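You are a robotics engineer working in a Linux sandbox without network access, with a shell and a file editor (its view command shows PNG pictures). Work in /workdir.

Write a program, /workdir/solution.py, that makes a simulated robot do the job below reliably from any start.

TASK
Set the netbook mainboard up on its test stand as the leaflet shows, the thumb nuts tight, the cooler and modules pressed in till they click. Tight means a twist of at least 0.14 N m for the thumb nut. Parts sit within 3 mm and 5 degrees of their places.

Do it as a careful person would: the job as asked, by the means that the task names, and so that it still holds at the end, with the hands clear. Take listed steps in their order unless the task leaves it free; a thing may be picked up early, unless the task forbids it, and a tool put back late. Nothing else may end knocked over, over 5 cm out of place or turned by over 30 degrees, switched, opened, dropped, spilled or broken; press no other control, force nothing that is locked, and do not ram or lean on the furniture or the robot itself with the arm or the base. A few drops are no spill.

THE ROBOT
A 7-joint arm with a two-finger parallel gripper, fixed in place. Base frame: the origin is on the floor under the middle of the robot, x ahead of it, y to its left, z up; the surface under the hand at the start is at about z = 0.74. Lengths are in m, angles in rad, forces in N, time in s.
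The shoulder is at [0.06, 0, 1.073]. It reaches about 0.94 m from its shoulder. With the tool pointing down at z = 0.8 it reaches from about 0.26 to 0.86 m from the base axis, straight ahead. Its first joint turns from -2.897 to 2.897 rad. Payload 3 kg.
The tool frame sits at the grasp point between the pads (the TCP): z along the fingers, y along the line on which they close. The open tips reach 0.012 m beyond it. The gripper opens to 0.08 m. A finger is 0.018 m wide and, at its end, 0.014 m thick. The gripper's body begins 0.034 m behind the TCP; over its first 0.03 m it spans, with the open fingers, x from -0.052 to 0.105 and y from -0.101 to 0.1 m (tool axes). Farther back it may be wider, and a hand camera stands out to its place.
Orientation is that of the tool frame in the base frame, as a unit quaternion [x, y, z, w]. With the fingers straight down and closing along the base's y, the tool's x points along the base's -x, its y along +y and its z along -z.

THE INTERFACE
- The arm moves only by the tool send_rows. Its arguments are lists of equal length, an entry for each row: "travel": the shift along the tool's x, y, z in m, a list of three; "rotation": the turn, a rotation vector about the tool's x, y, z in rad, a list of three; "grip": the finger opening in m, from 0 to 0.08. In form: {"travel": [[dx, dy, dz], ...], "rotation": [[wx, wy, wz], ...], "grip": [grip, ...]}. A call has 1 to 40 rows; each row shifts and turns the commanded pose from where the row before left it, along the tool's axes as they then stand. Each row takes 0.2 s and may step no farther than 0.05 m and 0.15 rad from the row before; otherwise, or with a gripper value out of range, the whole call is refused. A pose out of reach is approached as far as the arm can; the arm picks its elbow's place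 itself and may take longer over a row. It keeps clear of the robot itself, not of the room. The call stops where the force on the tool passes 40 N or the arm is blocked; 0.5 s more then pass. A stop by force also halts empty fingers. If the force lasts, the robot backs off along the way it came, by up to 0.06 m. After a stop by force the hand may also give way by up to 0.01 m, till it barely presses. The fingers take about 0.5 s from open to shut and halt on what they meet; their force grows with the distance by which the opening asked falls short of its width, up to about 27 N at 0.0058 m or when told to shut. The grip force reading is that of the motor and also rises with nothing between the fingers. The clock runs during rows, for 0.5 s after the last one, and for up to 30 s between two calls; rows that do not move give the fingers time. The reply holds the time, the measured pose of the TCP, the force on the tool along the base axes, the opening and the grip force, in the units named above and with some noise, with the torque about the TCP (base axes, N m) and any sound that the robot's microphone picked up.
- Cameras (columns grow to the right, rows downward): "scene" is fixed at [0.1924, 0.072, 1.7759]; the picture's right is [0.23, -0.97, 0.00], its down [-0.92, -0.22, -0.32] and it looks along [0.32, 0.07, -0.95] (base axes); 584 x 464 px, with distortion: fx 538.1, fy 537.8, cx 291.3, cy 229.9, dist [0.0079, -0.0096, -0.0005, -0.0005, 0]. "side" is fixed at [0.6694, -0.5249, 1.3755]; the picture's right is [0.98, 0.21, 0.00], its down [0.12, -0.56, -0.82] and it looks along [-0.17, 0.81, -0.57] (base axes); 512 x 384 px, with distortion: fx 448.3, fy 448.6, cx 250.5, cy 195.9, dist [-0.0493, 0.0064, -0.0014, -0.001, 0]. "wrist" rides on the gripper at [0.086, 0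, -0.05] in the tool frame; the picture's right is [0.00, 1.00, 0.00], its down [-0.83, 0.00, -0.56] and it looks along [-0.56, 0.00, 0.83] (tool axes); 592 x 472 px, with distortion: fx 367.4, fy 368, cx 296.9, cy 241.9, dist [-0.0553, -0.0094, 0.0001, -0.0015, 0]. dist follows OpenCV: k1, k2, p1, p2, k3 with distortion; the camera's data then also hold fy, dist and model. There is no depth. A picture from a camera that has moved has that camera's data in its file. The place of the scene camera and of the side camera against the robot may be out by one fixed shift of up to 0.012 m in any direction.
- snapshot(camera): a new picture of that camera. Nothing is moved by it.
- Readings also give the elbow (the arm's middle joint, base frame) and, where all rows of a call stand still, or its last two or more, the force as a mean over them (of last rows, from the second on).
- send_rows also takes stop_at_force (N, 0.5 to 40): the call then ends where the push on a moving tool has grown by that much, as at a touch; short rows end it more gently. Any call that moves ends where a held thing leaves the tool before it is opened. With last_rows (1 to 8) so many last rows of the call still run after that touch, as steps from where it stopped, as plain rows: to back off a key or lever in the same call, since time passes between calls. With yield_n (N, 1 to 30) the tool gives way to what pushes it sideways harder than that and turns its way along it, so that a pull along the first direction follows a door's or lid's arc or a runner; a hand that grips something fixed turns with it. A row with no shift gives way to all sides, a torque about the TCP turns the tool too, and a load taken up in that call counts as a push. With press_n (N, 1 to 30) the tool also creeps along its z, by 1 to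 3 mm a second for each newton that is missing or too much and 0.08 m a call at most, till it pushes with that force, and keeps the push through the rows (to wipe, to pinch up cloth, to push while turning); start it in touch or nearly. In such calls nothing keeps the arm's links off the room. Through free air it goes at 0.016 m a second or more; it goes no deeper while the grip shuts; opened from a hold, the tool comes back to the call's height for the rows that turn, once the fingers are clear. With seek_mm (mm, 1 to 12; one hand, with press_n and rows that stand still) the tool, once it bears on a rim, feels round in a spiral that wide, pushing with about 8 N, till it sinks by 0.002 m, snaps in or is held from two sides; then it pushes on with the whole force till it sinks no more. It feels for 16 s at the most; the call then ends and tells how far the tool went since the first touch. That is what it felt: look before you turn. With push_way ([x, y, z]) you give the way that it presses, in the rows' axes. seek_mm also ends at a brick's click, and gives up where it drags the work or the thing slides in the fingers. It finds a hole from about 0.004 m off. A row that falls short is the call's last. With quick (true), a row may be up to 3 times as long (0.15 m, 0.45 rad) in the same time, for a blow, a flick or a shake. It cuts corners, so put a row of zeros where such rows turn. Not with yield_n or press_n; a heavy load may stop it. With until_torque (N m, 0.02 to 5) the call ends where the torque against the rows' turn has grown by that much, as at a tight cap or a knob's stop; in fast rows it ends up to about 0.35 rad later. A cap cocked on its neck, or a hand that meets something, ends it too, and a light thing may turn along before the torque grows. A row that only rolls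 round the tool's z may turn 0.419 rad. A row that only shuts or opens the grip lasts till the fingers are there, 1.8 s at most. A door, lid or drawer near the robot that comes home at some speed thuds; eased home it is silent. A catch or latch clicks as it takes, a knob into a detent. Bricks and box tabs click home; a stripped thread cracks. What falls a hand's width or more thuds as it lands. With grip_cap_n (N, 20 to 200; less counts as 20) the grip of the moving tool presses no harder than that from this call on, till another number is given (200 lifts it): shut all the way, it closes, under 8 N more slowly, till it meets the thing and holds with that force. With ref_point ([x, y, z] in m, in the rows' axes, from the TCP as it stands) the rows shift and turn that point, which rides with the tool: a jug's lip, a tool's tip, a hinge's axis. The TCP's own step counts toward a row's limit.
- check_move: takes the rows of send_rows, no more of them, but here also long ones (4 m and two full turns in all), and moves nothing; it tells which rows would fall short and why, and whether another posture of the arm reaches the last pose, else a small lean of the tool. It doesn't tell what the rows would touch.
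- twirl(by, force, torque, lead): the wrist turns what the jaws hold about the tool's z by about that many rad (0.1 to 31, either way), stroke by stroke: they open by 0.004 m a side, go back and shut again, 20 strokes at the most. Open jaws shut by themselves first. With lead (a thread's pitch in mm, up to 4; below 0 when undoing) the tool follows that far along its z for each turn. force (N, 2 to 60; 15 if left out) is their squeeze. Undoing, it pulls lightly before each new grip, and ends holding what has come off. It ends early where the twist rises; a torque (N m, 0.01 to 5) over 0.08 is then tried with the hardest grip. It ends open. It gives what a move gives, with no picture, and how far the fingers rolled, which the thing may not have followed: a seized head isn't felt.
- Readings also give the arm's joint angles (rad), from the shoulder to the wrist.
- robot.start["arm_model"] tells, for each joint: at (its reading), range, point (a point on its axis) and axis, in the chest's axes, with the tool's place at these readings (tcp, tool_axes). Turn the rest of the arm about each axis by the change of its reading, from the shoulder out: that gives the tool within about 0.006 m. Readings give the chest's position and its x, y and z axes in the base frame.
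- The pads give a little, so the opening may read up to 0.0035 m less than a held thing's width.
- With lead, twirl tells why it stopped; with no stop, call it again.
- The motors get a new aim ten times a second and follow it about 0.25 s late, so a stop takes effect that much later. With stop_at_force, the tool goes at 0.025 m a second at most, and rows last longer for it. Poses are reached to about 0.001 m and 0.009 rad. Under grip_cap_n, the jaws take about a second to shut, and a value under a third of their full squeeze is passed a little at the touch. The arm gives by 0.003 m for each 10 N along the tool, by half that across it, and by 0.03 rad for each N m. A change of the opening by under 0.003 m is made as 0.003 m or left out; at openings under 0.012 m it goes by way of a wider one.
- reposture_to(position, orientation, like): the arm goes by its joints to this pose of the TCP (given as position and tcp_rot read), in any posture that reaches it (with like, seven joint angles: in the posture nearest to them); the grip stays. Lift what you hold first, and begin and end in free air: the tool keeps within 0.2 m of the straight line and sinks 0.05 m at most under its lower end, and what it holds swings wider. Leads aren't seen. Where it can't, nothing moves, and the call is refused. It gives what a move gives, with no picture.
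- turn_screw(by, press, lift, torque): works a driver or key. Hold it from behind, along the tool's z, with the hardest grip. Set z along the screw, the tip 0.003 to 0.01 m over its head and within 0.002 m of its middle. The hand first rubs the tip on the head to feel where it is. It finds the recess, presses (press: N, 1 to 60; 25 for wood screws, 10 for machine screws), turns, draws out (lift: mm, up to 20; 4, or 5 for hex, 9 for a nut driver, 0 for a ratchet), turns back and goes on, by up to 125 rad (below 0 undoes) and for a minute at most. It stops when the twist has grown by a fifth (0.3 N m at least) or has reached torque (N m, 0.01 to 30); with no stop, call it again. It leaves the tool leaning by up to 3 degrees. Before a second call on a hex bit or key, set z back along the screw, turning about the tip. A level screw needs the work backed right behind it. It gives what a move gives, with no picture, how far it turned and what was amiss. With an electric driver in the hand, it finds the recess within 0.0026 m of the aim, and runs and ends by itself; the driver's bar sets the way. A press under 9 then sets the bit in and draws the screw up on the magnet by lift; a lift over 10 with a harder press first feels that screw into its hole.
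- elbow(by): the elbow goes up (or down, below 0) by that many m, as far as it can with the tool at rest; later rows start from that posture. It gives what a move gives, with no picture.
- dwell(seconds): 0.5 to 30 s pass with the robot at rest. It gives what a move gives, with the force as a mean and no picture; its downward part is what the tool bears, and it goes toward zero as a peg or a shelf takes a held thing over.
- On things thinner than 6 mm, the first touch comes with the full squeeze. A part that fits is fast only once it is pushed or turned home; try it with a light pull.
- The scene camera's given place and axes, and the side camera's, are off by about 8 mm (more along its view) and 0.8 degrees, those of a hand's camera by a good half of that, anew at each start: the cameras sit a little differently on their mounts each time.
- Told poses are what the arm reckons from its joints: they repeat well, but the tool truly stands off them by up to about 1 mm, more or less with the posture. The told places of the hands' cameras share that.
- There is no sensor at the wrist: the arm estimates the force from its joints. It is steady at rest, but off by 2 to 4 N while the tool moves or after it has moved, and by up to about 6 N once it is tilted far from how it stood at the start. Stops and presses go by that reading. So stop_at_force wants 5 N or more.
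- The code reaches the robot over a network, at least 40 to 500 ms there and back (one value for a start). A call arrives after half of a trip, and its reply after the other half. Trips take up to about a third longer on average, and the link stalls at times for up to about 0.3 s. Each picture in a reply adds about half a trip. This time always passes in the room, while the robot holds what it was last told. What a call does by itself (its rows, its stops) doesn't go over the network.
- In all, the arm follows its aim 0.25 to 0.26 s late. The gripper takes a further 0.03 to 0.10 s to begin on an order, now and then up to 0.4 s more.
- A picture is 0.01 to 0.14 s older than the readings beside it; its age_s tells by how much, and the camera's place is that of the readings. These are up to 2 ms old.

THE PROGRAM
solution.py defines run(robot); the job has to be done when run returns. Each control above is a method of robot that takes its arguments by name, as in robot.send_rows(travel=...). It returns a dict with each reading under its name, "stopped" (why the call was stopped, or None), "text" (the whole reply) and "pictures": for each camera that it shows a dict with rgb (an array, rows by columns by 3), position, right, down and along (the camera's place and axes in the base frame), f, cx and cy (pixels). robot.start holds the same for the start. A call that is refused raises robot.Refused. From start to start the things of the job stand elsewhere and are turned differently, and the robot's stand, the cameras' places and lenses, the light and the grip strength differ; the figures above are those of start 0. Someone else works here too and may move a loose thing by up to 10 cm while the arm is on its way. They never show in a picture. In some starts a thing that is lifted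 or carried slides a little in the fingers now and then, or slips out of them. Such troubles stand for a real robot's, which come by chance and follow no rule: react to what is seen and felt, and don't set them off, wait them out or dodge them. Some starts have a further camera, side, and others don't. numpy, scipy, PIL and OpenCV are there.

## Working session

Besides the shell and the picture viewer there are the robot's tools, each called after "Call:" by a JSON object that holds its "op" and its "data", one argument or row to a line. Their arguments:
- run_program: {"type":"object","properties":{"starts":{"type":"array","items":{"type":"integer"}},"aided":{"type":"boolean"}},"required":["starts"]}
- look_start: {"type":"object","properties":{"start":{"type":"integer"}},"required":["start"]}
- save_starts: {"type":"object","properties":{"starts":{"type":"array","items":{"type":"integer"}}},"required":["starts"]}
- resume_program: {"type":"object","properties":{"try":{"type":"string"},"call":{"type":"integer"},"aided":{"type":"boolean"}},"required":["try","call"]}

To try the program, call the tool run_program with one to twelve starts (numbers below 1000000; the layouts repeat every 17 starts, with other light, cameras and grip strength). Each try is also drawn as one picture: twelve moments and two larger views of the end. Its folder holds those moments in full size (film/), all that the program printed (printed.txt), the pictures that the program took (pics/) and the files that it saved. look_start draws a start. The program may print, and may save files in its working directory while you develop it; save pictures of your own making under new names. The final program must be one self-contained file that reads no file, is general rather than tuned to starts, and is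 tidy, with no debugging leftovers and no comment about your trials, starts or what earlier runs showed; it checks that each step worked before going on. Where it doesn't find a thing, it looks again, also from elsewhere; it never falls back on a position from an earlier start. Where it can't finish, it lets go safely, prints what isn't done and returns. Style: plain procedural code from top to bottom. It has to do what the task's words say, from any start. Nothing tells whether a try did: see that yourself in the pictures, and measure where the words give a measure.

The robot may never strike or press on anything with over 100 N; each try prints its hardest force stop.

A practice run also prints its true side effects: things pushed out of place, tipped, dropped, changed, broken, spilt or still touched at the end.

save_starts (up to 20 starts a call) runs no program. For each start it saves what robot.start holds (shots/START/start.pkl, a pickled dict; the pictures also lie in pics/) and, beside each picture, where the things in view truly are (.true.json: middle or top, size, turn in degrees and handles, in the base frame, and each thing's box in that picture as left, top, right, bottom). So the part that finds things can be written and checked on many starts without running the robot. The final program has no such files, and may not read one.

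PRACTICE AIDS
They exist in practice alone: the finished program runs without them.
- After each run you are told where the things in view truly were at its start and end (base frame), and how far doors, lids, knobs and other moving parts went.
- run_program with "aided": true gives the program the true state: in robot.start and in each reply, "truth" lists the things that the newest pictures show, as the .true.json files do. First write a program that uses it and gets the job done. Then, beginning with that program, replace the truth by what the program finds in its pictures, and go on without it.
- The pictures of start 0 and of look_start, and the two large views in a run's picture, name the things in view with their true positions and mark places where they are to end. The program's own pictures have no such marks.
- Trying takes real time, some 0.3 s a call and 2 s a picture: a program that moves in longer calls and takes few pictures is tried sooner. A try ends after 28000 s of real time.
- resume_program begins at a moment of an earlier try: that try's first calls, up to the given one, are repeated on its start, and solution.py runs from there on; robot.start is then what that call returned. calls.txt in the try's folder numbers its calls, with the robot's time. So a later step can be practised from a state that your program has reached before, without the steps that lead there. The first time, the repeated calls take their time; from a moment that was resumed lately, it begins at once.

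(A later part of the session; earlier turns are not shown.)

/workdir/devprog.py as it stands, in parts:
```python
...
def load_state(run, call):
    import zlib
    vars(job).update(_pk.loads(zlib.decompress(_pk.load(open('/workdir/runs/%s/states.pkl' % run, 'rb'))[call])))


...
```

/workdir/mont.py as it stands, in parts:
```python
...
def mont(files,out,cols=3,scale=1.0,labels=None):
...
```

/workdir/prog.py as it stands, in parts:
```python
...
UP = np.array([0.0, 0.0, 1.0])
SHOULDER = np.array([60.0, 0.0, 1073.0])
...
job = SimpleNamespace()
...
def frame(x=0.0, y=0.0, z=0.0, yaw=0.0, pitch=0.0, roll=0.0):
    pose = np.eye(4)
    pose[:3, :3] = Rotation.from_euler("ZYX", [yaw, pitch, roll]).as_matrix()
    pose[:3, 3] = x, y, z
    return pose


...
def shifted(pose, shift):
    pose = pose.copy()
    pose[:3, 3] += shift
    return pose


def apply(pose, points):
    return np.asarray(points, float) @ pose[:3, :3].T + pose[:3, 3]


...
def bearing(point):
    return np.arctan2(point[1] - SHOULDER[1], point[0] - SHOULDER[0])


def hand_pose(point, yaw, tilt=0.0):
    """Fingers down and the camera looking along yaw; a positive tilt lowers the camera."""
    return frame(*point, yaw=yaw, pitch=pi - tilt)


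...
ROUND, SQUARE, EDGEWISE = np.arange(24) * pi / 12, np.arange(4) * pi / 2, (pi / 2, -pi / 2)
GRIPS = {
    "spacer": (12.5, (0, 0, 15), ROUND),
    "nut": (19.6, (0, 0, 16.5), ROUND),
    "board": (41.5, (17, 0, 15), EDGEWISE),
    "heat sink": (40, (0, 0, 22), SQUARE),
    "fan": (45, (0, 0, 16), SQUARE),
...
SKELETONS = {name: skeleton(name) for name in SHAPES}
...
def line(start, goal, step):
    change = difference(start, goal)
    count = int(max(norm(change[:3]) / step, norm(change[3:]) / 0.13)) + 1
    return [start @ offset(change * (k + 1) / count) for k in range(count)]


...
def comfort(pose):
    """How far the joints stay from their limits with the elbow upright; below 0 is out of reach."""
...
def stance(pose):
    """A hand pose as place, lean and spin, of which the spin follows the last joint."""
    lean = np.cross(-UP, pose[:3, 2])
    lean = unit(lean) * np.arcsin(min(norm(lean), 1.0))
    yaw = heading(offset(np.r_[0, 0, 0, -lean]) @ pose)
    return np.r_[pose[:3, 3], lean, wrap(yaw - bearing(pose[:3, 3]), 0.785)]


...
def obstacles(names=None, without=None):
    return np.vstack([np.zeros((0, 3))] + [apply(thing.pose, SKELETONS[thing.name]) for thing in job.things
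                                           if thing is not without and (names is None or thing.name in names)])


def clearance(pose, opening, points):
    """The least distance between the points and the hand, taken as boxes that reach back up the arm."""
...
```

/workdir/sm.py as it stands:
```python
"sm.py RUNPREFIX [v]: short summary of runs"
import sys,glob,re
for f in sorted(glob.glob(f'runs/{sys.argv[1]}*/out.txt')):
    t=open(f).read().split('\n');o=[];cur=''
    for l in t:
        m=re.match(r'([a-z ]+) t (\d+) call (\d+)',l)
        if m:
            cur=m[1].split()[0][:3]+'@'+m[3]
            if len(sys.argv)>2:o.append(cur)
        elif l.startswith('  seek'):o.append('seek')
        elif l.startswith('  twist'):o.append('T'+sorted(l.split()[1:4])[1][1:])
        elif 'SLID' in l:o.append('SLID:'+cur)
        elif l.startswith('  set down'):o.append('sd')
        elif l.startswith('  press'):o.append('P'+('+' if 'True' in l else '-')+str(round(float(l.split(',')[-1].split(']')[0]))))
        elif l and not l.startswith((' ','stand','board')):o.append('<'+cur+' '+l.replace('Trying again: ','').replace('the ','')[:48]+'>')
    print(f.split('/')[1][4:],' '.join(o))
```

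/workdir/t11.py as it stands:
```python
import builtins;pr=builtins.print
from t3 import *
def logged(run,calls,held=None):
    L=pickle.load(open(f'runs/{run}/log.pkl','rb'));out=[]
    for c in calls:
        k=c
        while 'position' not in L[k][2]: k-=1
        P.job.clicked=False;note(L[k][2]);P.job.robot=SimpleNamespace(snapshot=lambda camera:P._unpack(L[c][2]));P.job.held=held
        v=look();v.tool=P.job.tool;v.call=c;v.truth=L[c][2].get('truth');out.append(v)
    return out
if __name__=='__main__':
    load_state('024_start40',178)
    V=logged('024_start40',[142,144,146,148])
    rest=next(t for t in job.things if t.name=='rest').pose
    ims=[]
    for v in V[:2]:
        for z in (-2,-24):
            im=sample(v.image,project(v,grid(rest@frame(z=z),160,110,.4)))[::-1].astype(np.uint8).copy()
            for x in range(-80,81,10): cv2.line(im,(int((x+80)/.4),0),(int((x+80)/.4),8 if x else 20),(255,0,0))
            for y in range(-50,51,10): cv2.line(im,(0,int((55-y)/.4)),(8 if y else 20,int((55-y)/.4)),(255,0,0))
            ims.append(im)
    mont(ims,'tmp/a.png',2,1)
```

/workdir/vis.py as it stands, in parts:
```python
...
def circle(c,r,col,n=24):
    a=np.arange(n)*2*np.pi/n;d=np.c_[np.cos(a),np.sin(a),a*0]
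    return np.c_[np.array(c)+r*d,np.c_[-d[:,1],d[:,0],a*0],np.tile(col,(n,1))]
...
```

Call:
{"op": "run_program", "data": {
  "starts": [43,44,47,52,53,57,54,56,58,63],
  "aided": true
}}

```text
start 43: the program ran to its end; ended at 753 s after 382 calls; force stops 0; side effects: none; picture: runs/026_start43/film.png
truly, at the start (base frame, m): nylon spacer middle [0.501, 0.47, 0.746], turned -92.0 degrees; nylon spacer middle [0.337, 0.308, 0.746], turned -50.0 degrees; nylon spacer middle [0.431, 0.384, 0.746], turned 130.0 degrees; nylon spacer middle [0.463, 0.29, 0.746], turned -33.0 degrees; netbook mainboard middle [0.44, 0.564, 0.769], turned -38.0 degrees; thumb nut middle [0.422, 0.201, 0.746], turned 10.0 degrees; thumb nut middle [0.749, 0.333, 0.746], turned 154.0 degrees; thumb nut middle [0.881, 0.302, 0.746], turned -138.0 degrees; thumb nut middle [0.476, 0.247, 0.746], turned -21.0 degrees; copper heat sink middle [0.619, 0.111, 0.751], turned -159.0 degrees; clip-on fan middle [0.84, 0.138, 0.747], turned -80.0 degrees; memory module middle [0.779, 0.249, 0.759], turned -130.0 degrees; memory module middle [0.756, 0.221, 0.759], turned -130.0 degrees; drive card middle [0.712, 0.209, 0.765], turned -40.0 degrees; radio card middle [0.752, 0.176, 0.759], turned -40.0 degrees; fault code display middle [0.689, 0.181, 0.761], turned -40.0 degrees
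truly, at the end (base frame, m): nylon spacer middle [0.576, 0.431, 0.754], turned 74.0 degrees; nylon spacer middle [0.337, 0.308, 0.746], turned -50.0 degrees; nylon spacer middle [0.431, 0.384, 0.746], turned 130.0 degrees; nylon spacer middle [0.674, 0.326, 0.754], turned -48.0 degrees; netbook mainboard middle [0.44, 0.564, 0.769], turned -38.0 degrees; thumb nut middle [0.422, 0.201, 0.746], turned 10.0 degrees; thumb nut middle [0.749, 0.333, 0.746], turned 154.0 degrees; thumb nut middle [0.881, 0.302, 0.746], turned -138.0 degrees; thumb nut middle [0.476, 0.247, 0.746], turned -21.0 degrees; copper heat sink middle [0.619, 0.111, 0.751], turned -159.0 degrees; clip-on fan middle [0.84, 0.138, 0.747], turned -80.0 degrees; memory module middle [0.779, 0.249, 0.759], turned -130.0 degrees; memory module middle [0.756, 0.221, 0.759], turned -130.0 degrees; drive card middle [0.712, 0.209, 0.765], turned -40.0 degrees; radio card middle [0.752, 0.176, 0.759], turned -40.0 degrees; fault code display middle [0.689, 0.181, 0.761], turned -40.0 degrees
Trying again: there is no room to grasp the spacer.
Trying again: there is no room to grasp the spacer.
Trying again: there is no room to grasp the spacer.
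Trying again: there is no room to grasp the spacer.
Trying again: there is no room to grasp the spacer.
Not finished: the spacer would not go on. Still to be fitted: spacer, spacer, spacer, board, nut, nut, nut, nut, heat sink, fan, memory module, memory
 would not go on. Still to be fitted: spacer, spacer, spacer, board, nut, nut, nut, nut, heat sink, fan, memory module, memory module, drive card, radio card, fault display, boot stick, clock battery.

start 44: the program ran to its end; ended at 1825 s after 751 calls; force stops 0; side effects: none; picture: runs/026_start44/film.png
truly, at the start (base frame, m): nylon spacer middle [0.363, 0.635, 0.746], turned 156.0 degrees; nylon spacer middle [0.423, 0.616, 0.746], turned 74.0 degrees; nylon spacer middle [0.622, 0.327, 0.746], turned -111.0 degrees; nylon spacer middle [0.169, 0.533, 0.746], turned 41.0 degrees; netbook mainboard middle [0.329, 0.467, 0.769], turned -62.0 degrees; thumb nut middle [0.523, 0.253, 0.746], turned 111.0 degrees; thumb nut middle [0.695, 0.39, 0.746], turned -105.0 degrees; thumb nut middle [0.452, 0.206, 0.746], turned -109.0 degrees; thumb nut middle [0.477, 0.283, 0.746], turned -40.0 degrees; copper heat sink middle [0.834, 0.339, 0.751], turned 110.0 degrees; clip-on fan middle [0.601, 0.125, 0.747], turned 67.0 degrees; memory module middle [0.756, 0.32, 0.759], turned -137.0 degrees; memory module middle [0.73, 0.295, 0.759], turned -137.0 degrees; drive card middle [0.685, 0.288, 0.765], turned -47.0 degrees; radio card middle [0.721, 0.251, 0.759], turned -47.0 degrees; fault code display middle [0.659, 0.264, 0.761], turned -47.0 degrees
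truly, at the end (base frame, m): nylon spacer middle [0.544, 0.338, 0.754], turned 97.0 degrees; nylon spacer middle [0.51, 0.49, 0.754], turned 60.0 degrees; nylon spacer middle [0.604, 0.397, 0.754], turned -52.0 degrees; nylon spacer middle [0.451, 0.43, 0.754], turned 43.0 degrees; netbook mainboard middle [0.528, 0.414, 0.766], turned -45.0 degrees; thumb nut middle [0.544, 0.337, 0.768], turned 28.0 degrees; thumb nut middle [0.603, 0.397, 0.768], turned -168.0 degrees; thumb nut middle [0.45, 0.431, 0.768], turned -30.0 degrees; thumb nut middle [0.51, 0.49, 0.768], turned -17.0 degrees; copper heat sink middle [0.834, 0.339, 0.751], turned 110.0 degrees; clip-on fan middle [0.601, 0.125, 0.747], turned 67.0 degrees; memory module middle [0.756, 0.32, 0.759], turned -137.0 degrees; memory module middle [0.73, 0.295, 0.759], turned -137.0 degrees; drive card middle [0.685, 0.288, 0.765], turned -47.0 degrees; radio card middle [0.721, 0.251, 0.759], turned -47.0 degrees; fault code display middle [0.659, 0.264, 0.761], turned -47.0 degrees
Trying again: there is no room to grasp the heat sink.
Trying again: there is no room to grasp the heat sink.
Trying again: there is no room to grasp the heat sink.
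Trying again: there is no room to grasp the heat sink.
Trying again: there is no room to grasp the heat sink.
Not finished: the heat sink would not go on. Still to be fitted: heat sink, fan, memory module, memory module, drive card, radio card, fault display, 
Not finished: the heat sink would not go on. Still to be fitted: heat sink, fan, memory module, memory module, drive card, radio card, fault display, boot stick, clock battery.

start 47: the program ran to its end; ended at 1695 s after 899 calls; force stops 0; side effects: none; picture: runs/026_start47/film.png
truly, at the start (base frame, m): nylon spacer middle [0.378, 0.425, 0.746], turned 120.0 degrees; nylon spacer middle [0.352, 0.355, 0.746], turned -58.0 degrees; nylon spacer middle [0.27, 0.485, 0.746], turned 127.0 degrees; nylon spacer middle [0.459, 0.181, 0.746], turned 136.0 degrees; netbook mainboard middle [0.432, 0.549, 0.769], turned -48.0 degrees; thumb nut middle [0.37, 0.234, 0.746], turned -80.0 degrees; thumb nut middle [0.687, 0.036, 0.746], turned -43.0 degrees; thumb nut middle [0.846, 0.189, 0.746], turned -168.0 degrees; thumb nut middle [0.744, 0.352, 0.746], turned -101.0 degrees; copper heat sink middle [0.73, 0.152, 0.751], turned -45.0 degrees; clip-on fan middle [0.682, 0.408, 0.747], turned -5.0 degrees; memory module middle [0.708, 0.287, 0.759], turned -137.0 degrees; memory module middle [0.681, 0.262, 0.759], turned -137.0 degrees; drive card middle [0.636, 0.255, 0.765], turned -47.0 degrees; radio card middle [0.672, 0.218, 0.759], turned -47.0 degrees; fault code display middle [0.61, 0.231, 0.761], turned -47.0 degrees
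truly, at the end (base frame, m): nylon spacer middle [0.546, 0.455, 0.754], turned 105.0 degrees; nylon spacer middle [0.579, 0.303, 0.754], turned -60.0 degrees; nylon spacer middle [0.485, 0.395, 0.754], turned 108.0 degrees; nylon spacer middle [0.639, 0.362, 0.754], turned 147.0 degrees; netbook mainboard middle [0.562, 0.378, 0.766], turned -46.0 degrees; thumb nut middle [0.545, 0.455, 0.768], turned -158.0 degrees; thumb nut middle [0.579, 0.302, 0.768], turned 53.0 degrees; thumb nut middle [0.486, 0.395, 0.768], turned 171.0 degrees; thumb nut middle [0.639, 0.361, 0.768], turned 179.0 degrees; copper heat sink middle [0.546, 0.395, 0.775], turned -46.0 degrees; clip-on fan middle [0.546, 0.395, 0.788], turned 44.0 degrees; memory module middle [0.596, 0.362, 0.777], turned -45.0 degrees; memory module middle [0.581, 0.377, 0.777], turned -46.0 degrees; drive card middle [0.576, 0.425, 0.783], turned -46.0 degrees; radio card middle [0.514, 0.365, 0.777], turned -45.0 degrees; fault code display middle [0.547, 0.33, 0.779], turned -45.0 degrees
The mainboard is set up.
The mainboard is set up.

start 52: the program ran to its end; ended at 2005 s after 882 calls; force stops 0; side effects: none; picture: runs/026_start52/film.png
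truly, at the start (base frame, m): nylon spacer middle [0.23, 0.382, 0.746], turned -150.0 degrees; nylon spacer middle [0.45, 0.494, 0.746], turned 152.0 degrees; nylon spacer middle [0.561, 0.391, 0.746], turned -26.0 degrees; nylon spacer middle [0.219, 0.428, 0.746], turned -114.0 degrees; netbook mainboard middle [0.371, 0.449, 0.769], turned -45.0 degrees; thumb nut middle [0.473, 0.384, 0.746], turned 45.0 degrees; thumb nut middle [0.462, 0.04, 0.746], turned -28.0 degrees; thumb nut middle [0.787, 0.048, 0.746], turned 144.0 degrees; thumb nut middle [0.904, 0.148, 0.746], turned 140.0 degrees; copper heat sink middle [0.576, 0.003, 0.751], turned 81.0 degrees; clip-on fan middle [0.638, -0.035, 0.747], turned 29.0 degrees; memory module middle [0.735, 0.166, 0.759], turned -131.0 degrees; memory module middle [0.712, 0.139, 0.759], turned -131.0 degrees; drive card middle [0.668, 0.128, 0.765], turned -41.0 degrees; radio card middle [0.707, 0.094, 0.759], turned -41.0 degrees; fault code display middle [0.644, 0.101, 0.761], turned -41.0 degrees
truly, at the end (base frame, m): nylon spacer middle [0.544, 0.196, 0.754], turned 167.0 degrees; nylon spacer middle [0.51, 0.349, 0.754], turned 146.0 degrees; nylon spacer middle [0.604, 0.255, 0.754], turned -42.0 degrees; nylon spacer middle [0.45, 0.289, 0.754], turned -135.0 degrees; netbook mainboard middle [0.527, 0.272, 0.766], turned -45.0 degrees; thumb nut middle [0.603, 0.255, 0.768], turned 46.0 degrees; thumb nut middle [0.51, 0.349, 0.768], turned -88.0 degrees; thumb nut middle [0.544, 0.196, 0.768], turned 133.0 degrees; thumb nut middle [0.45, 0.289, 0.768], turned -40.0 degrees; copper heat sink middle [0.511, 0.289, 0.775], turned 135.0 degrees; clip-on fan middle [0.511, 0.289, 0.788], turned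 45.0 degrees; memory module middle [0.561, 0.256, 0.777], turned -45.0 degrees; memory module middle [0.546, 0.271, 0.777], turned -46.0 degrees; drive card middle [0.54, 0.319, 0.783], turned -45.0 degrees; radio card middle [0.479, 0.258, 0.777], turned -45.0 degrees; fault code display middle [0.512, 0.224, 0.779], turned -45.0 degrees
Trying again: the spacer is not between the fingers.
The mainboard is set up.
The mainboard is set up.

start 53: the program ran to its end; ended at 2205 s after 1096 calls; force stops 0; side effects: none; picture: runs/026_start53/film.png
truly, at the start (base frame, m): nylon spacer middle [0.579, 0.645, 0.746], turned -56.0 degrees; nylon spacer middle [0.333, 0.305, 0.746], turned 55.0 degrees; nylon spacer middle [0.528, 0.133, 0.746], turned 63.0 degrees; nylon spacer middle [0.494, 0.582, 0.746], turned -89.0 degrees; netbook mainboard middle [0.406, 0.405, 0.769], turned -14.0 degrees; thumb nut middle [0.471, 0.267, 0.746], turned 169.0 degrees; thumb nut middle [0.687, 0.412, 0.746], turned -81.0 degrees; thumb nut middle [0.672, 0.081, 0.746], turned -98.0 degrees; thumb nut middle [0.567, 0.224, 0.746], turned 135.0 degrees; copper heat sink middle [0.709, 0.027, 0.751], turned -93.0 degrees; clip-on fan middle [0.608, 0.137, 0.747], turned 76.0 degrees; memory module middle [0.808, 0.233, 0.759], turned -134.0 degrees; memory module middle [0.783, 0.207, 0.759], turned -134.0 degrees; drive card middle [0.738, 0.198, 0.765], turned -44.0 degrees; radio card middle [0.776, 0.163, 0.759], turned -44.0 degrees; fault code display middle [0.714, 0.172, 0.761], turned -44.0 degrees
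truly, at the end (base frame, m): nylon spacer middle [0.615, 0.267, 0.754], turned 10.0 degrees; nylon spacer middle [0.673, 0.326, 0.754], turned 34.0 degrees; nylon spacer middle [0.581, 0.42, 0.754], turned -103.0 degrees; netbook mainboard middle [0.598, 0.343, 0.766], turned -45.0 degrees; thumb nut middle [0.581, 0.419, 0.768], turned -123.0 degrees; thumb nut middle [0.674, 0.326, 0.768], turned -146.0 degrees; thumb nut middle [0.521, 0.36, 0.768], turned 41.0 degrees; thumb nut middle [0.614, 0.267, 0.768], turned 155.0 degrees; copper heat sink middle [0.581, 0.36, 0.775], turned -45.0 degrees; clip-on fan middle [0.581, 0.36, 0.788], turned 135.0 degrees; memory module middle [0.631, 0.327, 0.777], turned -45.0 degrees; memory module middle [0.616, 0.342, 0.777], turned -45.0 degrees; drive card middle [0.611, 0.39, 0.783], turned -45.0 degrees; radio card middle [0.55, 0.329, 0.777], turned -45.0 degrees; fault code display middle [0.583, 0.295, 0.779], turned -45.0 degrees; boot stick middle [0.64, 0.301, 0.785], turned -46.0 degrees
Trying again: the hand was blocked on its way to the board.
Trying again: the nut slipped out of the fingers.
Trying again: the nut is not between the fingers.
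Trying again: the nut slipped out of the fingers.
Trying again: the nut slipped out of the fingers.
The mainboard is set up.
The mainboard is set up.

start 57: the program ran to its end; ended at 1551 s after 721 calls; force stops 0; side effects: none; picture: runs/026_start57/film.png
truly, at the start (base frame, m): nylon spacer middle [0.296, 0.358, 0.746], turned -163.0 degrees; nylon spacer middle [0.464, 0.672, 0.746], turned 107.0 degrees; nylon spacer middle [0.363, 0.326, 0.746], turned 105.0 degrees; nylon spacer middle [0.647, 0.426, 0.746], turned 147.0 degrees; netbook mainboard middle [0.386, 0.514, 0.769], turned -73.0 degrees; thumb nut middle [0.883, 0.312, 0.746], turned -30.0 degrees; thumb nut middle [0.821, 0.232, 0.746], turned 127.0 degrees; thumb nut middle [0.452, 0.31, 0.746], turned -123.0 degrees; thumb nut middle [0.62, 0.058, 0.746], turned 119.0 degrees; copper heat sink middle [0.665, 0.014, 0.751], turned -158.0 degrees; clip-on fan middle [0.512, 0.233, 0.747], turned -99.0 degrees; memory module middle [0.74, 0.24, 0.759], turned -128.0 degrees; memory module middle [0.718, 0.212, 0.759], turned -128.0 degrees; drive card middle [0.674, 0.199, 0.765], turned -38.0 degrees; radio card middle [0.715, 0.167, 0.759], turned -38.0 degrees; fault code display middle [0.652, 0.171, 0.761], turned -38.0 degrees
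truly, at the end (base frame, m): nylon spacer middle [0.579, 0.302, 0.754], turned 147.0 degrees; nylon spacer middle [0.486, 0.396, 0.754], turned 93.0 degrees; nylon spacer middle [0.546, 0.455, 0.754], turned 105.0 degrees; nylon spacer middle [0.639, 0.362, 0.754], turned 141.0 degrees; netbook mainboard middle [0.563, 0.379, 0.766], turned -45.0 degrees; thumb nut middle [0.883, 0.312, 0.746], turned -30.0 degrees; thumb nut middle [0.545, 0.455, 0.768], turned -169.0 degrees; thumb nut middle [0.639, 0.361, 0.768], turned -152.0 degrees; thumb nut middle [0.579, 0.302, 0.768], turned 71.0 degrees; copper heat sink middle [0.665, 0.014, 0.751], turned -158.0 degrees; clip-on fan middle [0.512, 0.233, 0.747], turned -99.0 degrees; memory module middle [0.74, 0.24, 0.759], turned -128.0 degrees; memory module middle [0.718, 0.212, 0.759], turned -128.0 degrees; drive card middle [0.674, 0.199, 0.765], turned -38.0 degrees; radio card middle [0.715, 0.167, 0.759], turned -38.0 degrees; fault code display middle [0.652, 0.171, 0.761], turned -38.0 degrees
Trying again: there is no room to grasp the nut.
Trying again: there is no room to grasp the nut.
Trying again: there is no room to grasp the nut.
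Trying again: there is no room to grasp the nut.
Trying again: there is no room to grasp the nut.
Not finished: the nut would not go on. Still to be fitted: nut, heat sink, fan, memory module, memory module, drive card, radio card, fault display, b
Not finished: the nut would not go on. Still to be fitted: nut, heat sink, fan, memory module, memory module, drive card, radio card, fault display, boot stick, clock battery.

start 54: the program ran to its end; ended at 1949 s after 849 calls; force stops 0; side effects: none; picture: runs/026_start54/film.png
truly, at the start (base frame, m): nylon spacer middle [0.305, 0.314, 0.746], turned -171.0 degrees; nylon spacer middle [0.251, 0.414, 0.746], turned -2.0 degrees; nylon spacer middle [0.431, 0.51, 0.746], turned 86.0 degrees; nylon spacer middle [0.203, 0.403, 0.746], turned -113.0 degrees; netbook mainboard middle [0.363, 0.459, 0.769], turned -42.0 degrees; thumb nut middle [0.62, 0.407, 0.746], turned 77.0 degrees; thumb nut middle [0.571, 0.105, 0.746], turned -137.0 degrees; thumb nut middle [0.629, 0.021, 0.746], turned 4.0 degrees; thumb nut middle [0.366, 0.216, 0.746], turned 28.0 degrees; copper heat sink middle [0.396, 0.307, 0.751], turned 102.0 degrees; clip-on fan middle [0.738, 0.06, 0.747], turned -6.0 degrees; memory module middle [0.761, 0.242, 0.759], turned -154.0 degrees; memory module middle [0.729, 0.226, 0.759], turned -154.0 degrees; drive card middle [0.684, 0.234, 0.765], turned -64.0 degrees; radio card middle [0.707, 0.187, 0.759], turned -64.0 degrees; fault code display middle [0.652, 0.218, 0.761], turned -64.0 degrees
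truly, at the end (base frame, m): nylon spacer middle [0.51, 0.419, 0.754], turned 174.0 degrees; nylon spacer middle [0.544, 0.267, 0.754], turned -63.0 degrees; nylon spacer middle [0.603, 0.325, 0.754], turned 72.0 degrees; nylon spacer middle [0.451, 0.36, 0.754], turned -134.0 degrees; netbook mainboard middle [0.527, 0.343, 0.766], turned -45.0 degrees; thumb nut middle [0.603, 0.326, 0.768], turned -23.0 degrees; thumb nut middle [0.544, 0.267, 0.768], turned 156.0 degrees; thumb nut middle [0.45, 0.36, 0.768], turned -43.0 degrees; thumb nut middle [0.51, 0.419, 0.768], turned -65.0 degrees; copper heat sink middle [0.511, 0.36, 0.775], turned 135.0 degrees; clip-on fan middle [0.511, 0.36, 0.788], turned 44.0 degrees; memory module middle [0.561, 0.326, 0.777], turned -45.0 degrees; memory module middle [0.546, 0.341, 0.777], turned -46.0 degrees; drive card middle [0.54, 0.39, 0.783], turned -45.0 degrees; radio card middle [0.479, 0.329, 0.777], turned -45.0 degrees; fault code display middle [0.512, 0.294, 0.779], turned -45.0 degrees
The mainboard is set up.
The mainboard is set up.

start 56: the program ran to its end; ended at 2162 s after 947 calls; force stops 0; side effects: none; picture: runs/026_start56/film.png
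truly, at the start (base frame, m): nylon spacer middle [0.335, 0.223, 0.746], turned 83.0 degrees; nylon spacer middle [0.474, 0.415, 0.746], turned 156.0 degrees; nylon spacer middle [0.304, 0.394, 0.746], turned -129.0 degrees; nylon spacer middle [0.363, 0.263, 0.746], turned -49.0 degrees; netbook mainboard middle [0.407, 0.484, 0.769], turned -45.0 degrees; thumb nut middle [0.411, 0.316, 0.746], turned 21.0 degrees; thumb nut middle [0.552, 0.048, 0.746], turned -41.0 degrees; thumb nut middle [0.643, -0.033, 0.746], turned 121.0 degrees; thumb nut middle [0.573, -0.017, 0.746], turned 90.0 degrees; copper heat sink middle [0.829, 0.147, 0.751], turned 5.0 degrees; clip-on fan middle [0.732, 0.018, 0.747], turned 122.0 degrees; memory module middle [0.763, 0.224, 0.759], turned -135.0 degrees; memory module middle [0.738, 0.199, 0.759], turned -135.0 degrees; drive card middle [0.693, 0.191, 0.765], turned -46.0 degrees; radio card middle [0.73, 0.154, 0.759], turned -45.0 degrees; fault code display middle [0.667, 0.166, 0.761], turned -45.0 degrees
truly, at the end (base frame, m): nylon spacer middle [0.58, 0.231, 0.754], turned 36.0 degrees; nylon spacer middle [0.639, 0.29, 0.754], turned -159.0 degrees; nylon spacer middle [0.486, 0.325, 0.754], turned -129.0 degrees; nylon spacer middle [0.546, 0.384, 0.754], turned -50.0 degrees; netbook mainboard middle [0.563, 0.308, 0.766], turned -45.0 degrees; thumb nut middle [0.639, 0.291, 0.768], turned -11.0 degrees; thumb nut middle [0.545, 0.384, 0.768], turned -91.0 degrees; thumb nut middle [0.486, 0.325, 0.768], turned 71.0 degrees; thumb nut middle [0.579, 0.231, 0.768], turned 49.0 degrees; copper heat sink middle [0.546, 0.325, 0.775], turned -45.0 degrees; clip-on fan middle [0.546, 0.325, 0.788], turned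 135.0 degrees; memory module middle [0.596, 0.291, 0.777], turned -45.0 degrees; memory module middle [0.581, 0.306, 0.777], turned -46.0 degrees; drive card middle [0.576, 0.354, 0.783], turned -45.0 degrees; radio card middle [0.515, 0.294, 0.777], turned -45.0 degrees; fault code display middle [0.548, 0.259, 0.779], turned -45.0 degrees
Trying again: the spacer slipped out of the fingers.
The mainboard is set up.
The mainboard is set up.

start 58: the program ran to its end; ended at 1832 s after 905 calls; force stops 0; side effects: none; picture: runs/026_start58/film.png
truly, at the start (base frame, m): nylon spacer middle [0.48, 0.264, 0.746], turned 148.0 degrees; nylon spacer middle [0.516, 0.248, 0.746], turned -24.0 degrees; nylon spacer middle [0.508, 0.373, 0.746], turned -38.0 degrees; nylon spacer middle [0.358, 0.303, 0.746], turned 98.0 degrees; netbook mainboard middle [0.382, 0.458, 0.769], turned -71.0 degrees; thumb nut middle [0.74, 0.068, 0.746], turned 89.0 degrees; thumb nut middle [0.473, 0.337, 0.746], turned -29.0 degrees; thumb nut middle [0.507, 0.307, 0.746], turned 0.0 degrees; thumb nut middle [0.844, 0.147, 0.746], turned -93.0 degrees; copper heat sink middle [0.67, 0.14, 0.751], turned -168.0 degrees; clip-on fan middle [0.894, 0.229, 0.747], turned 90.0 degrees; memory module middle [0.815, 0.321, 0.759], turned -131.0 degrees; memory module middle [0.791, 0.294, 0.759], turned -131.0 degrees; drive card middle [0.747, 0.283, 0.765], turned -41.0 degrees; radio card middle [0.786, 0.249, 0.759], turned -41.0 degrees; fault code display middle [0.724, 0.256, 0.761], turned -41.0 degrees
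truly, at the end (base frame, m): nylon spacer middle [0.649, 0.302, 0.754], turned 162.0 degrees; nylon spacer middle [0.617, 0.455, 0.754], turned 7.0 degrees; nylon spacer middle [0.709, 0.361, 0.754], turned 9.0 degrees; nylon spacer middle [0.557, 0.395, 0.754], turned 104.0 degrees; netbook mainboard middle [0.633, 0.378, 0.766], turned -45.0 degrees; thumb nut middle [0.556, 0.395, 0.768], turned 69.0 degrees; thumb nut middle [0.616, 0.455, 0.768], turned 32.0 degrees; thumb nut middle [0.709, 0.361, 0.768], turned -45.0 degrees; thumb nut middle [0.65, 0.302, 0.768], turned -88.0 degrees; copper heat sink middle [0.617, 0.395, 0.775], turned 135.0 degrees; clip-on fan middle [0.617, 0.395, 0.788], turned 45.0 degrees; memory module middle [0.667, 0.362, 0.777], turned -45.0 degrees; memory module middle [0.652, 0.377, 0.777], turned -45.0 degrees; drive card middle [0.646, 0.425, 0.783], turned -45.0 degrees; radio card middle [0.585, 0.364, 0.777], turned -45.0 degrees; fault code display middle [0.618, 0.33, 0.779], turned -45.0 degrees
The mainboard is set up.
The mainboard is set up.

start 63: the program ran to its end; ended at 1783 s after 934 calls; force stops 0; side effects: none; picture: runs/026_start63/film.png
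truly, at the start (base frame, m): nylon spacer middle [0.387, 0.351, 0.746], turned 104.0 degrees; nylon spacer middle [0.582, 0.529, 0.746], turned 98.0 degrees; nylon spacer middle [0.723, 0.422, 0.746], turned 154.0 degrees; nylon spacer middle [0.563, 0.142, 0.746], turned -22.0 degrees; netbook mainboard middle [0.471, 0.452, 0.769], turned -14.0 degrees; thumb nut middle [0.844, 0.343, 0.746], turned 112.0 degrees; thumb nut middle [0.717, 0.045, 0.746], turned 54.0 degrees; thumb nut middle [0.69, 0.015, 0.746], turned -139.0 degrees; thumb nut middle [0.908, 0.173, 0.746], turned 90.0 degrees; copper heat sink middle [0.792, 0.009, 0.751], turned -76.0 degrees; clip-on fan middle [0.579, 0.261, 0.747], turned -143.0 degrees; memory module middle [0.855, 0.261, 0.759], turned -135.0 degrees; memory module middle [0.83, 0.236, 0.759], turned -135.0 degrees; drive card middle [0.785, 0.228, 0.765], turned -45.0 degrees; radio card middle [0.822, 0.191, 0.759], turned -45.0 degrees; fault code display middle [0.76, 0.202, 0.761], turned -45.0 degrees
truly, at the end (base frame, m): nylon spacer middle [0.592, 0.36, 0.754], turned 69.0 degrees; nylon spacer middle [0.652, 0.42, 0.754], turned 131.0 degrees; nylon spacer middle [0.745, 0.326, 0.754], turned 153.0 degrees; nylon spacer middle [0.686, 0.267, 0.754], turned -37.0 degrees; netbook mainboard middle [0.669, 0.343, 0.766], turned -45.0 degrees; thumb nut middle [0.745, 0.326, 0.768], turned 156.0 degrees; thumb nut middle [0.685, 0.267, 0.768], turned -15.0 degrees; thumb nut middle [0.592, 0.36, 0.768], turned 161.0 degrees; thumb nut middle [0.651, 0.419, 0.768], turned -53.0 degrees; copper heat sink middle [0.652, 0.36, 0.775], turned -45.0 degrees; clip-on fan middle [0.652, 0.36, 0.788], turned -135.0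 degrees; memory module middle [0.702, 0.327, 0.777], turned -45.0 degrees; memory module middle [0.687, 0.341, 0.777], turned -45.0 degrees; drive card middle [0.682, 0.39, 0.783], turned -45.0 degrees; radio card middle [0.621, 0.329, 0.777], turned -45.0 degrees; fault code display middle [0.654, 0.294, 0.779], turned -45.0 degrees
Trying again: the spacer is not between the fingers.
The mainboard is set up.
The mainboard is set up.
```

```bash
cd /workdir; python3 sm.py 026 | cut -c1-420; python3 sl.py 026 | cut -c5-120; grep -B3 -A22 -m1 "no room" runs/026_start43/out.txt | cut -c1-150
```

```text
start43 <spa@76 spacer slipped out of fingers.> <spa@110 there is no room to grasp spacer.> <spa@135 there is no room to grasp spacer.> <spa@160 there is no room to grasp spacer.> <spa@189 there is no room to grasp spacer.> <spa@216 there is no room to grasp spacer.> <spa@243 there is no room to grasp spacer.> <spa@270 there is no room to grasp spacer.> <spa@297 there is no room to grasp spacer.> <spa@324 there is no
start44 seek T.37 T.44 T.36 T.33 <hea@567 there is no room to grasp heat sink.> <hea@580 there is no room to grasp heat sink.> <hea@595 there is no room to grasp heat sink.> <hea@610 there is no room to grasp heat sink.> <hea@627 there is no room to grasp heat sink.> <hea@642 there is no room to grasp heat sink.> <hea@657 there is no room to grasp heat sink.> <hea@672 there is no room to grasp heat sink.> <hea@689 th
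start47 T.23 T.27 T.17 sd T.15 T.22 P+16 P+22 P+21 P+23 P+6 P+5 P+1 P+10 P+21 <clo@869 The mainboard is set up.>
start52 <spa@91 spacer is not between fingers.> T.22 T.25 T.22 sd T.25 P+11 P+17 P+20 P+20 P+10 P+4 P+7 SLID:boo@793 P-34 P+6 P+18 <clo@840 The mainboard is set up.>
start53 seek <boa@141 board slipped out of fingers.> <boa@174 hand was blocked on its way to board.> T.32 <nut@306 nut slipped out of fingers.> <nut@332 nut is not between fingers.> <nut@356 nut slipped out of fingers.> T.33 T.28 <nut@585 nut slipped out of fingers.> sd sd sd T.30 P+10 P+20 P+22 P+23 P+8 P+8 P+9 P+12 P-33 P+17 <clo@1025 The mainboard is set up.>
start54 T.36 T.38 T.37 T.27 P+16 P+20 P+24 P+25 SLID:dri@675 P+4 P+12 P+6 P+7 P+22 <clo@805 The mainboard is set up.>
start56 <spa@87 spacer slipped out of fingers.> T.17 seek T.17 T.10 T.20 T.18 P+14 P+25 P+26 P+26 P+7 P+8 P+10 P+14 P+9 <clo@908 The mainboard is set up.>
start57 <boa@131 board slipped out of fingers.> <boa@157 hand was blocked on its way to board.> <boa@182 hand was blocked on its way to board.> T.27 sd T.30 T.23 <nut@528 there is no room to grasp nut.> <nut@543 there is no room to grasp nut.> <nut@558 there is no room to grasp nut.> <nut@573 there is no room to grasp nut.> <nut@591 there is no room to grasp nut.> <nut@604 there is no room to grasp nut.> <nut@619 the
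start58 T.29 T.22 sd T.18 T.25 P+14 sd P+21 P+24 P+21 P+10 P+12 P+6 P+11 P+15 <clo@855 The mainboard is set up.>
start63 <spa@74 spacer is not between fingers.> sd T.22 sd T.23 seek T.25 T.24 P+15 P+21 P+22 P+24 P+9 P+8 P+7 P+15 P+9 <clo@889 The mainboard is set up.>
start43 85 SLIP nylon spacer after [ 80. -51.  38.] lands [ -5.  12. -39.] tilt 90
start47 264 thumb nut slide [1.8 0.3 1.1] tilt 0 after [176. 219.  27.] F 0.4
start47 748 memory module slide [ 0.2 -0.7 -0.2] tilt 4 after [-113.   77.   52.] F 0.0
start47 752 memory module slide [ 0.4 -0.1  0.2] tilt 0 after [-111.   76.   30.] F 1.1
start47 783 drive card slide [ 0.4 -0.2 -0.3] tilt 2 after [-61. 171.  30.] F -0.6
start47 804 radio card slide [0.1 0.1 0.2] tilt 1 after [-158.  149.   55.] F -0.4
start53 313 SLIP thumb nut after [40. 55. 36.] lands [-13. -19. -46.] tilt 0
start53 363 SLIP thumb nut after [62. 91. 35.] lands [-13. -20. -45.] tilt 0
start53 464 thumb nut slide [-1.9  0.6 -0.2] tilt 0 after [ 0. -1. -0.] F -1.8
start53 480 thumb nut slide [-2.2  0.6 -0.2] tilt 0 after [ 0. -1. -0.] F -0.8
start53 592 SLIP thumb nut after [-52.  94.  24.] lands [ 32.  -5. -34.] tilt 180
start53 620 thumb nut slide [ 0.8 -0.2  0.5] tilt 116 after [-152.   23.   12.] F -0.5
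start53 640 thumb nut slide [-0.7  1.1  0.5] tilt 100 after [-20. -13.  36.] F 0.3
start53 661 thumb nut slide [ 0.4  0.4 -0. ] tilt 26 after [-2.  4. 19.] F 0.2
start53 796 copper heat sink slide [-0.1  0.1 -0.1] tilt 4 after [-129.  333.   34.] F -1.1
start53 808 copper heat sink slide [ 0.5 -0.6 -0.2] tilt 0 after [-129.  333.   24.] F 9.6
start54 568 copper heat sink slide [-0.1  0.  -0.4] tilt 4 after [113.  52.  31.] F -1.5
start54 579 copper heat sink slide [-0.5 -0.3 -0.6] tilt 0 after [114.  53.  23.] F 1.6
start54 729 radio card slide [ 0.4 -0.3 -0.4] tilt 1 after [-226.  142.   18.] F 2.6
start54 744 fault code display slide [-0.6  0.4 -0.7] tilt 2 after [-138.   77.   31.] F 1.2
start56 101 SLIP nylon spacer after [245.   8.  24.] lands [  1.  -1. -26.] tilt 0
start56 291 thumb nut slide [ 1.6 -0.4  2.5] tilt 0 after [ -6. 334.  28.] F 0.5
start56 515 thumb nut slide [-2.1 -0.4  0.1] tilt 0 after [-1. -1.  0.] F 2.1
start56 672 copper heat sink slide [-0.2 -0.4 -0.5] tilt 4 after [-283.  177.   34.] F -0.6
start56 685 copper heat sink slide [ 0.4  0.2 -1. ] tilt 0 after [-283.  178.   23.] F 14.0
start57 138 SLIP netbook mainboard after [ 183. -132.   18.] lands [-12.  13. -30.] tilt 0
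start58 208 thumb nut slide [-1.8 -0.8 -0.5] tilt 0 after [-0. -0. -0.] F 0.6
start58 223 thumb nut slide [-1.9 -0.8 -0.1] tilt 0 after [-0. -0. -0.] F 1.3
start58 244 thumb nut slide [-1.8 -1.  -0.3] tilt 0 after [ 0. -0. -0.] F -0.1
start58 258 thumb nut slide [1.6 1.2 0.3] tilt 0 after [142. 118.  40.] F -0.9
start58 425 thumb nut slide [-2.4  0.2  0.3] tilt 0 after [-1. -1.  0.] F 0.4
start58 443 thumb nut slide [-2.5  0.  -0.2] tilt 0 after [-1. -0. -0.] F 1.2
start58 460 thumb nut slide [-2.2 -0.4 -0. ] tilt 0 after [-1.  0.  0.] F -1.1
start58 617 clip-on fan slide [ 1.7 -1.3  0.7] tilt 0 after [-164. -132.   -0.] F 3.2
start58 662 memory module slide [1.3 1.8 0.3] tilt 1 after [-139.   84.   29.] F -0.2
start58 697 memory module slide [ 0.6  2.3 -0.1] tilt 2 after [-147.   41.   45.] F -0.5
start63 639 copper heat sink slide [-0.   0.1  0.5] tilt 4 after [-142.  351.   24.] F 13.4
start63 641 copper heat sink slide [ 0.4 -0.  -0.8] tilt 0 after [-141.  352.   23.] F 14.6
    place [575.  431.1 755.9] 0.59
    fit [575.9 430.8 754.7] lean 90 fit 0.49 sil 0.76 [(105, 90), (104, 90), (103, 90), (103, 90), (103, 90), (102, 90), (101, 90), (101, 90)]
spacer t 174 call 110
Trying again: there is no room to grasp the spacer.
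    place [577.9 432.8 750.9] 0.51
    place [495.9 522.8 766.9] 0.4
    place [517.9 326.8 750.9] 0.33
    place [575.9 432.8 755.9] 0.58
    fit [576.  430.9 754.5] lean 90 fit 0.49 sil 0.75 [(105, 90), (103, 90), (103, 90), (102, 90), (101, 90), (101, 90), (100, 90), (99, 90)]
spacer t 229 call 135
Trying again: there is no room to grasp the spacer.
    place [578.  432.9 750.9] 0.51
    place [496.  522.9 766.9] 0.4
    place [518.  326.9 750.9] 0.33
    place [576.  430.9 755.9] 0.58
    fit [576.1 430.9 755. ] lean 90 fit 0.51 sil 0.77 [(111, 90), (110, 90), (110, 90), (110, 90), (110, 90), (110, 90), (108, 90), (107, 90)]
spacer t 283 call 160
Trying again: there is no room to grasp the spacer.
    place [578.1 432.9 750.9] 0.51
    place [496.1 522.9 766.9] 0.39
    place [518.1 326.9 750.9] 0.31
    place [576.1 432.9 755.9] 0.58
    fit [576.  430.8 754.9] lean 90 fit 0.51 sil 0.75 [(111, 90), (110, 90), (109, 90), (109, 90), (108, 90), (107, 90), (106, 90), (105, 90)]
spacer t 342 call 189
Trying again: there is no room to grasp the spacer.
    place [578.  432.8 750.9] 0.51
```

```bash
cd /workdir && cat > t10.py <<'E'
from t11 import *
import matplotlib; matplotlib.use('Agg'); import matplotlib.pyplot as plt
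fig,ax=plt.subplots(1,3,figsize=(16,5.5))
for a,(run,c,name) in zip(ax,(('026_start44',566,'heat sink'),('026_start57',527,'nut'),('025_start43',451,'nut'))):
    load_state(run,c)
    th=[t for t in job.things if t.name==name and not t.fixed][0]
    pts=obstacles(without=th);c0=th.pose[:3,3];pts=pts[norm(pts-c0,axis=1)<330]
    q=apply(th.pose,SKELETONS[name]);a.scatter(pts[:,0],pts[:,1],c=pts[:,2]-740,s=3,vmax=120);a.plot(q[:,0],q[:,1],'r.',ms=1);a.set_aspect(1);a.plot([c0[0],c0[0]-200*np.cos(bearing(c0))],[c0[1],c0[1]-200*np.sin(bearing(c0))]);a.set_xlim(c0[0]-220,c0[0]+120);a.set_ylim(c0[1]-170,c0[1]+170)
    width,centre,yaws=GRIPS[name];res=[]
    for tilt in (0,-.2,-.3,-.4,-.5,-.6,-.7,-.8,.2,.3,.4,.5):
      for side in (0,.1,-.1,.2,-.2,.3,-.3):
        for yaw in (np.arange(0,2*pi,.06) if yaws is ROUND else yaws):
            pose=th.pose@hand_pose((0,0,centre[2]+12.2*(np.cos(tilt)-1)+9*abs(np.sin(tilt))),yaw,tilt)@frame(roll=side)
            e=min(comfort(pose),comfort(shifted(pose,60*UP)))
            if e>-.3:
                r=clearance(pose,width+6.5,pts);res.append((min(e/.12,r/5),tilt,side,stance(pose)[6],e,r))
    res.sort(reverse=True);pr(run,c0,norm((c0-SHOULDER)[:2]))
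    for r in res[:4]+[r for r in res if r[2]==0][:5]: pr('  %.2f tilt %.1f side %.1f spin %.2f ease %.2f room %.1f'%r)
plt.tight_layout();plt.savefig('tmp/a.png',dpi=85)
E
python3 t10.py
```

```text
Traceback (most recent call last):
  File "/workdir/t10.py", line 2, in <module>
    import matplotlib; matplotlib.use('Agg'); import matplotlib.pyplot as plt
    ^^^^^^^^^^^^^^^^^
ModuleNotFoundError: No module named 'matplotlib'
```

```bash
cd /workdir && cat > t10.py <<'E'
from t11 import *
ims=[]
for run,c,name in (('026_start44',566,'heat sink'),('026_start57',527,'nut'),('025_start43',451,'nut')):
    load_state(run,c)
    th=[t for t in job.things if t.name==name and not t.fixed][0]
    pts=obstacles(without=th);c0=th.pose[:3,3];pts=pts[norm(pts-c0,axis=1)<330]
    im=np.full((510,510,3),255,np.uint8);px=lambda p:(int((p[0]-c0[0]+220)*1.5),int((c0[1]+170-p[1])*1.5))
    for p in pts[np.argsort(pts[:,2])]: h=min(1,(p[2]-740)/120);cv2.circle(im,px(p),1,(int(255*(1-h)),int(200*h),0),-1)
    for p in apply(th.pose,SKELETONS[name]): cv2.circle(im,px(p),1,(0,0,255),-1)
    cv2.line(im,px(c0),px(SHOULDER),(0,0,0));ims.append(im)
    width,centre,yaws=GRIPS[name];res=[]
    for tilt in (0,-.2,-.3,-.4,-.5,-.6,-.7,-.8,.2,.3,.4,.5):
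      for side in (0,.1,-.1,.2,-.2,.3,-.3):
        for yaw in (np.arange(0,2*pi,.06) if yaws is ROUND else yaws):
            pose=th.pose@hand_pose((0,0,centre[2]+12.2*(np.cos(tilt)-1)+9*abs(np.sin(tilt))),yaw,tilt)@frame(roll=side)
            e=min(comfort(pose),comfort(shifted(pose,60*UP)))
            if e>-.3:
                r=clearance(pose,width+6.5,pts);res.append((min(e/.12,r/5),tilt,side,stance(pose)[6],e,r))
    res.sort(reverse=True);pr(run,c0,norm((c0-SHOULDER)[:2]))
    for r in res[:4]+[r for r in res if r[2]==0][:5]: pr('  %.2f tilt %.1f side %.1f spin %.2f ease %.2f room %.1f'%r)
mont(ims,'tmp/a.png',3,1)
E
python3 t10.py
```

```text
026_start44 [834.2 339.7 740.1] 845.4229483894337
  0.41 tilt -0.4 side 0.3 spin 3.13 ease 0.05 room 3.4
  0.21 tilt -0.5 side 0.2 spin 3.12 ease 0.09 room 1.0
  -0.09 tilt -0.3 side 0.3 spin 3.12 ease 0.01 room -0.4
  -0.14 tilt -0.4 side 0.2 spin 3.11 ease 0.20 room -0.7
  -1.59 tilt -0.7 side 0.0 spin 3.07 ease 0.27 room -8.0
  -2.13 tilt -0.6 side 0.0 spin 3.07 ease 0.55 room -10.6
  -2.37 tilt 0.5 side 0.0 spin -0.07 ease 0.43 room -11.9
  -2.37 tilt -0.5 side 0.0 spin 3.07 ease 0.43 room -11.9
  -2.55 tilt 0.4 side 0.0 spin -0.07 ease 0.26 room -12.8
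026_start57 [882.2 311.3 740.8] 879.15007442478
  -0.20 tilt -0.6 side -0.3 spin 3.91 ease -0.02 room -0.8
  -0.29 tilt -0.7 side -0.3 spin 3.89 ease -0.04 room 1.3
  -0.31 tilt -0.7 side -0.2 spin 3.81 ease -0.04 room -0.9
  -0.32 tilt -0.7 side -0.3 spin 3.83 ease -0.02 room -1.6
  -0.47 tilt -0.8 side 0.0 spin 3.64 ease -0.06 room 0.9
  -0.54 tilt -0.8 side 0.0 spin 3.70 ease -0.06 room 4.4
  -0.60 tilt -0.8 side 0.0 spin 3.76 ease -0.07 room 7.9
  -0.80 tilt -0.7 side 0.0 spin 3.70 ease -0.10 room 0.4
  -1.04 tilt -0.8 side 0.0 spin 3.82 ease -0.12 room 10.6
025_start43 [881.  301.8 740.7] 874.7150924276352
  0.16 tilt -0.7 side -0.2 spin 3.80 ease 0.02 room 5.7
  0.14 tilt -0.7 side -0.3 spin 3.82 ease 0.02 room 6.5
  0.10 tilt -0.7 side -0.3 spin 3.88 ease 0.01 room 7.7
  0.04 tilt 0.5 side 0.3 spin 0.75 ease 0.00 room 1.0
  -0.38 tilt -0.8 side 0.0 spin 3.63 ease -0.05 room 9.0
  -0.46 tilt -0.6 side 0.0 spin 3.33 ease 0.02 room -2.3
  -0.52 tilt -0.7 side 0.0 spin 3.75 ease -0.06 room 8.3
  -0.54 tilt -0.8 side 0.0 spin 3.81 ease -0.07 room 8.1
  -0.55 tilt -0.8 side 0.0 spin 3.69 ease -0.07 room 8.7
```

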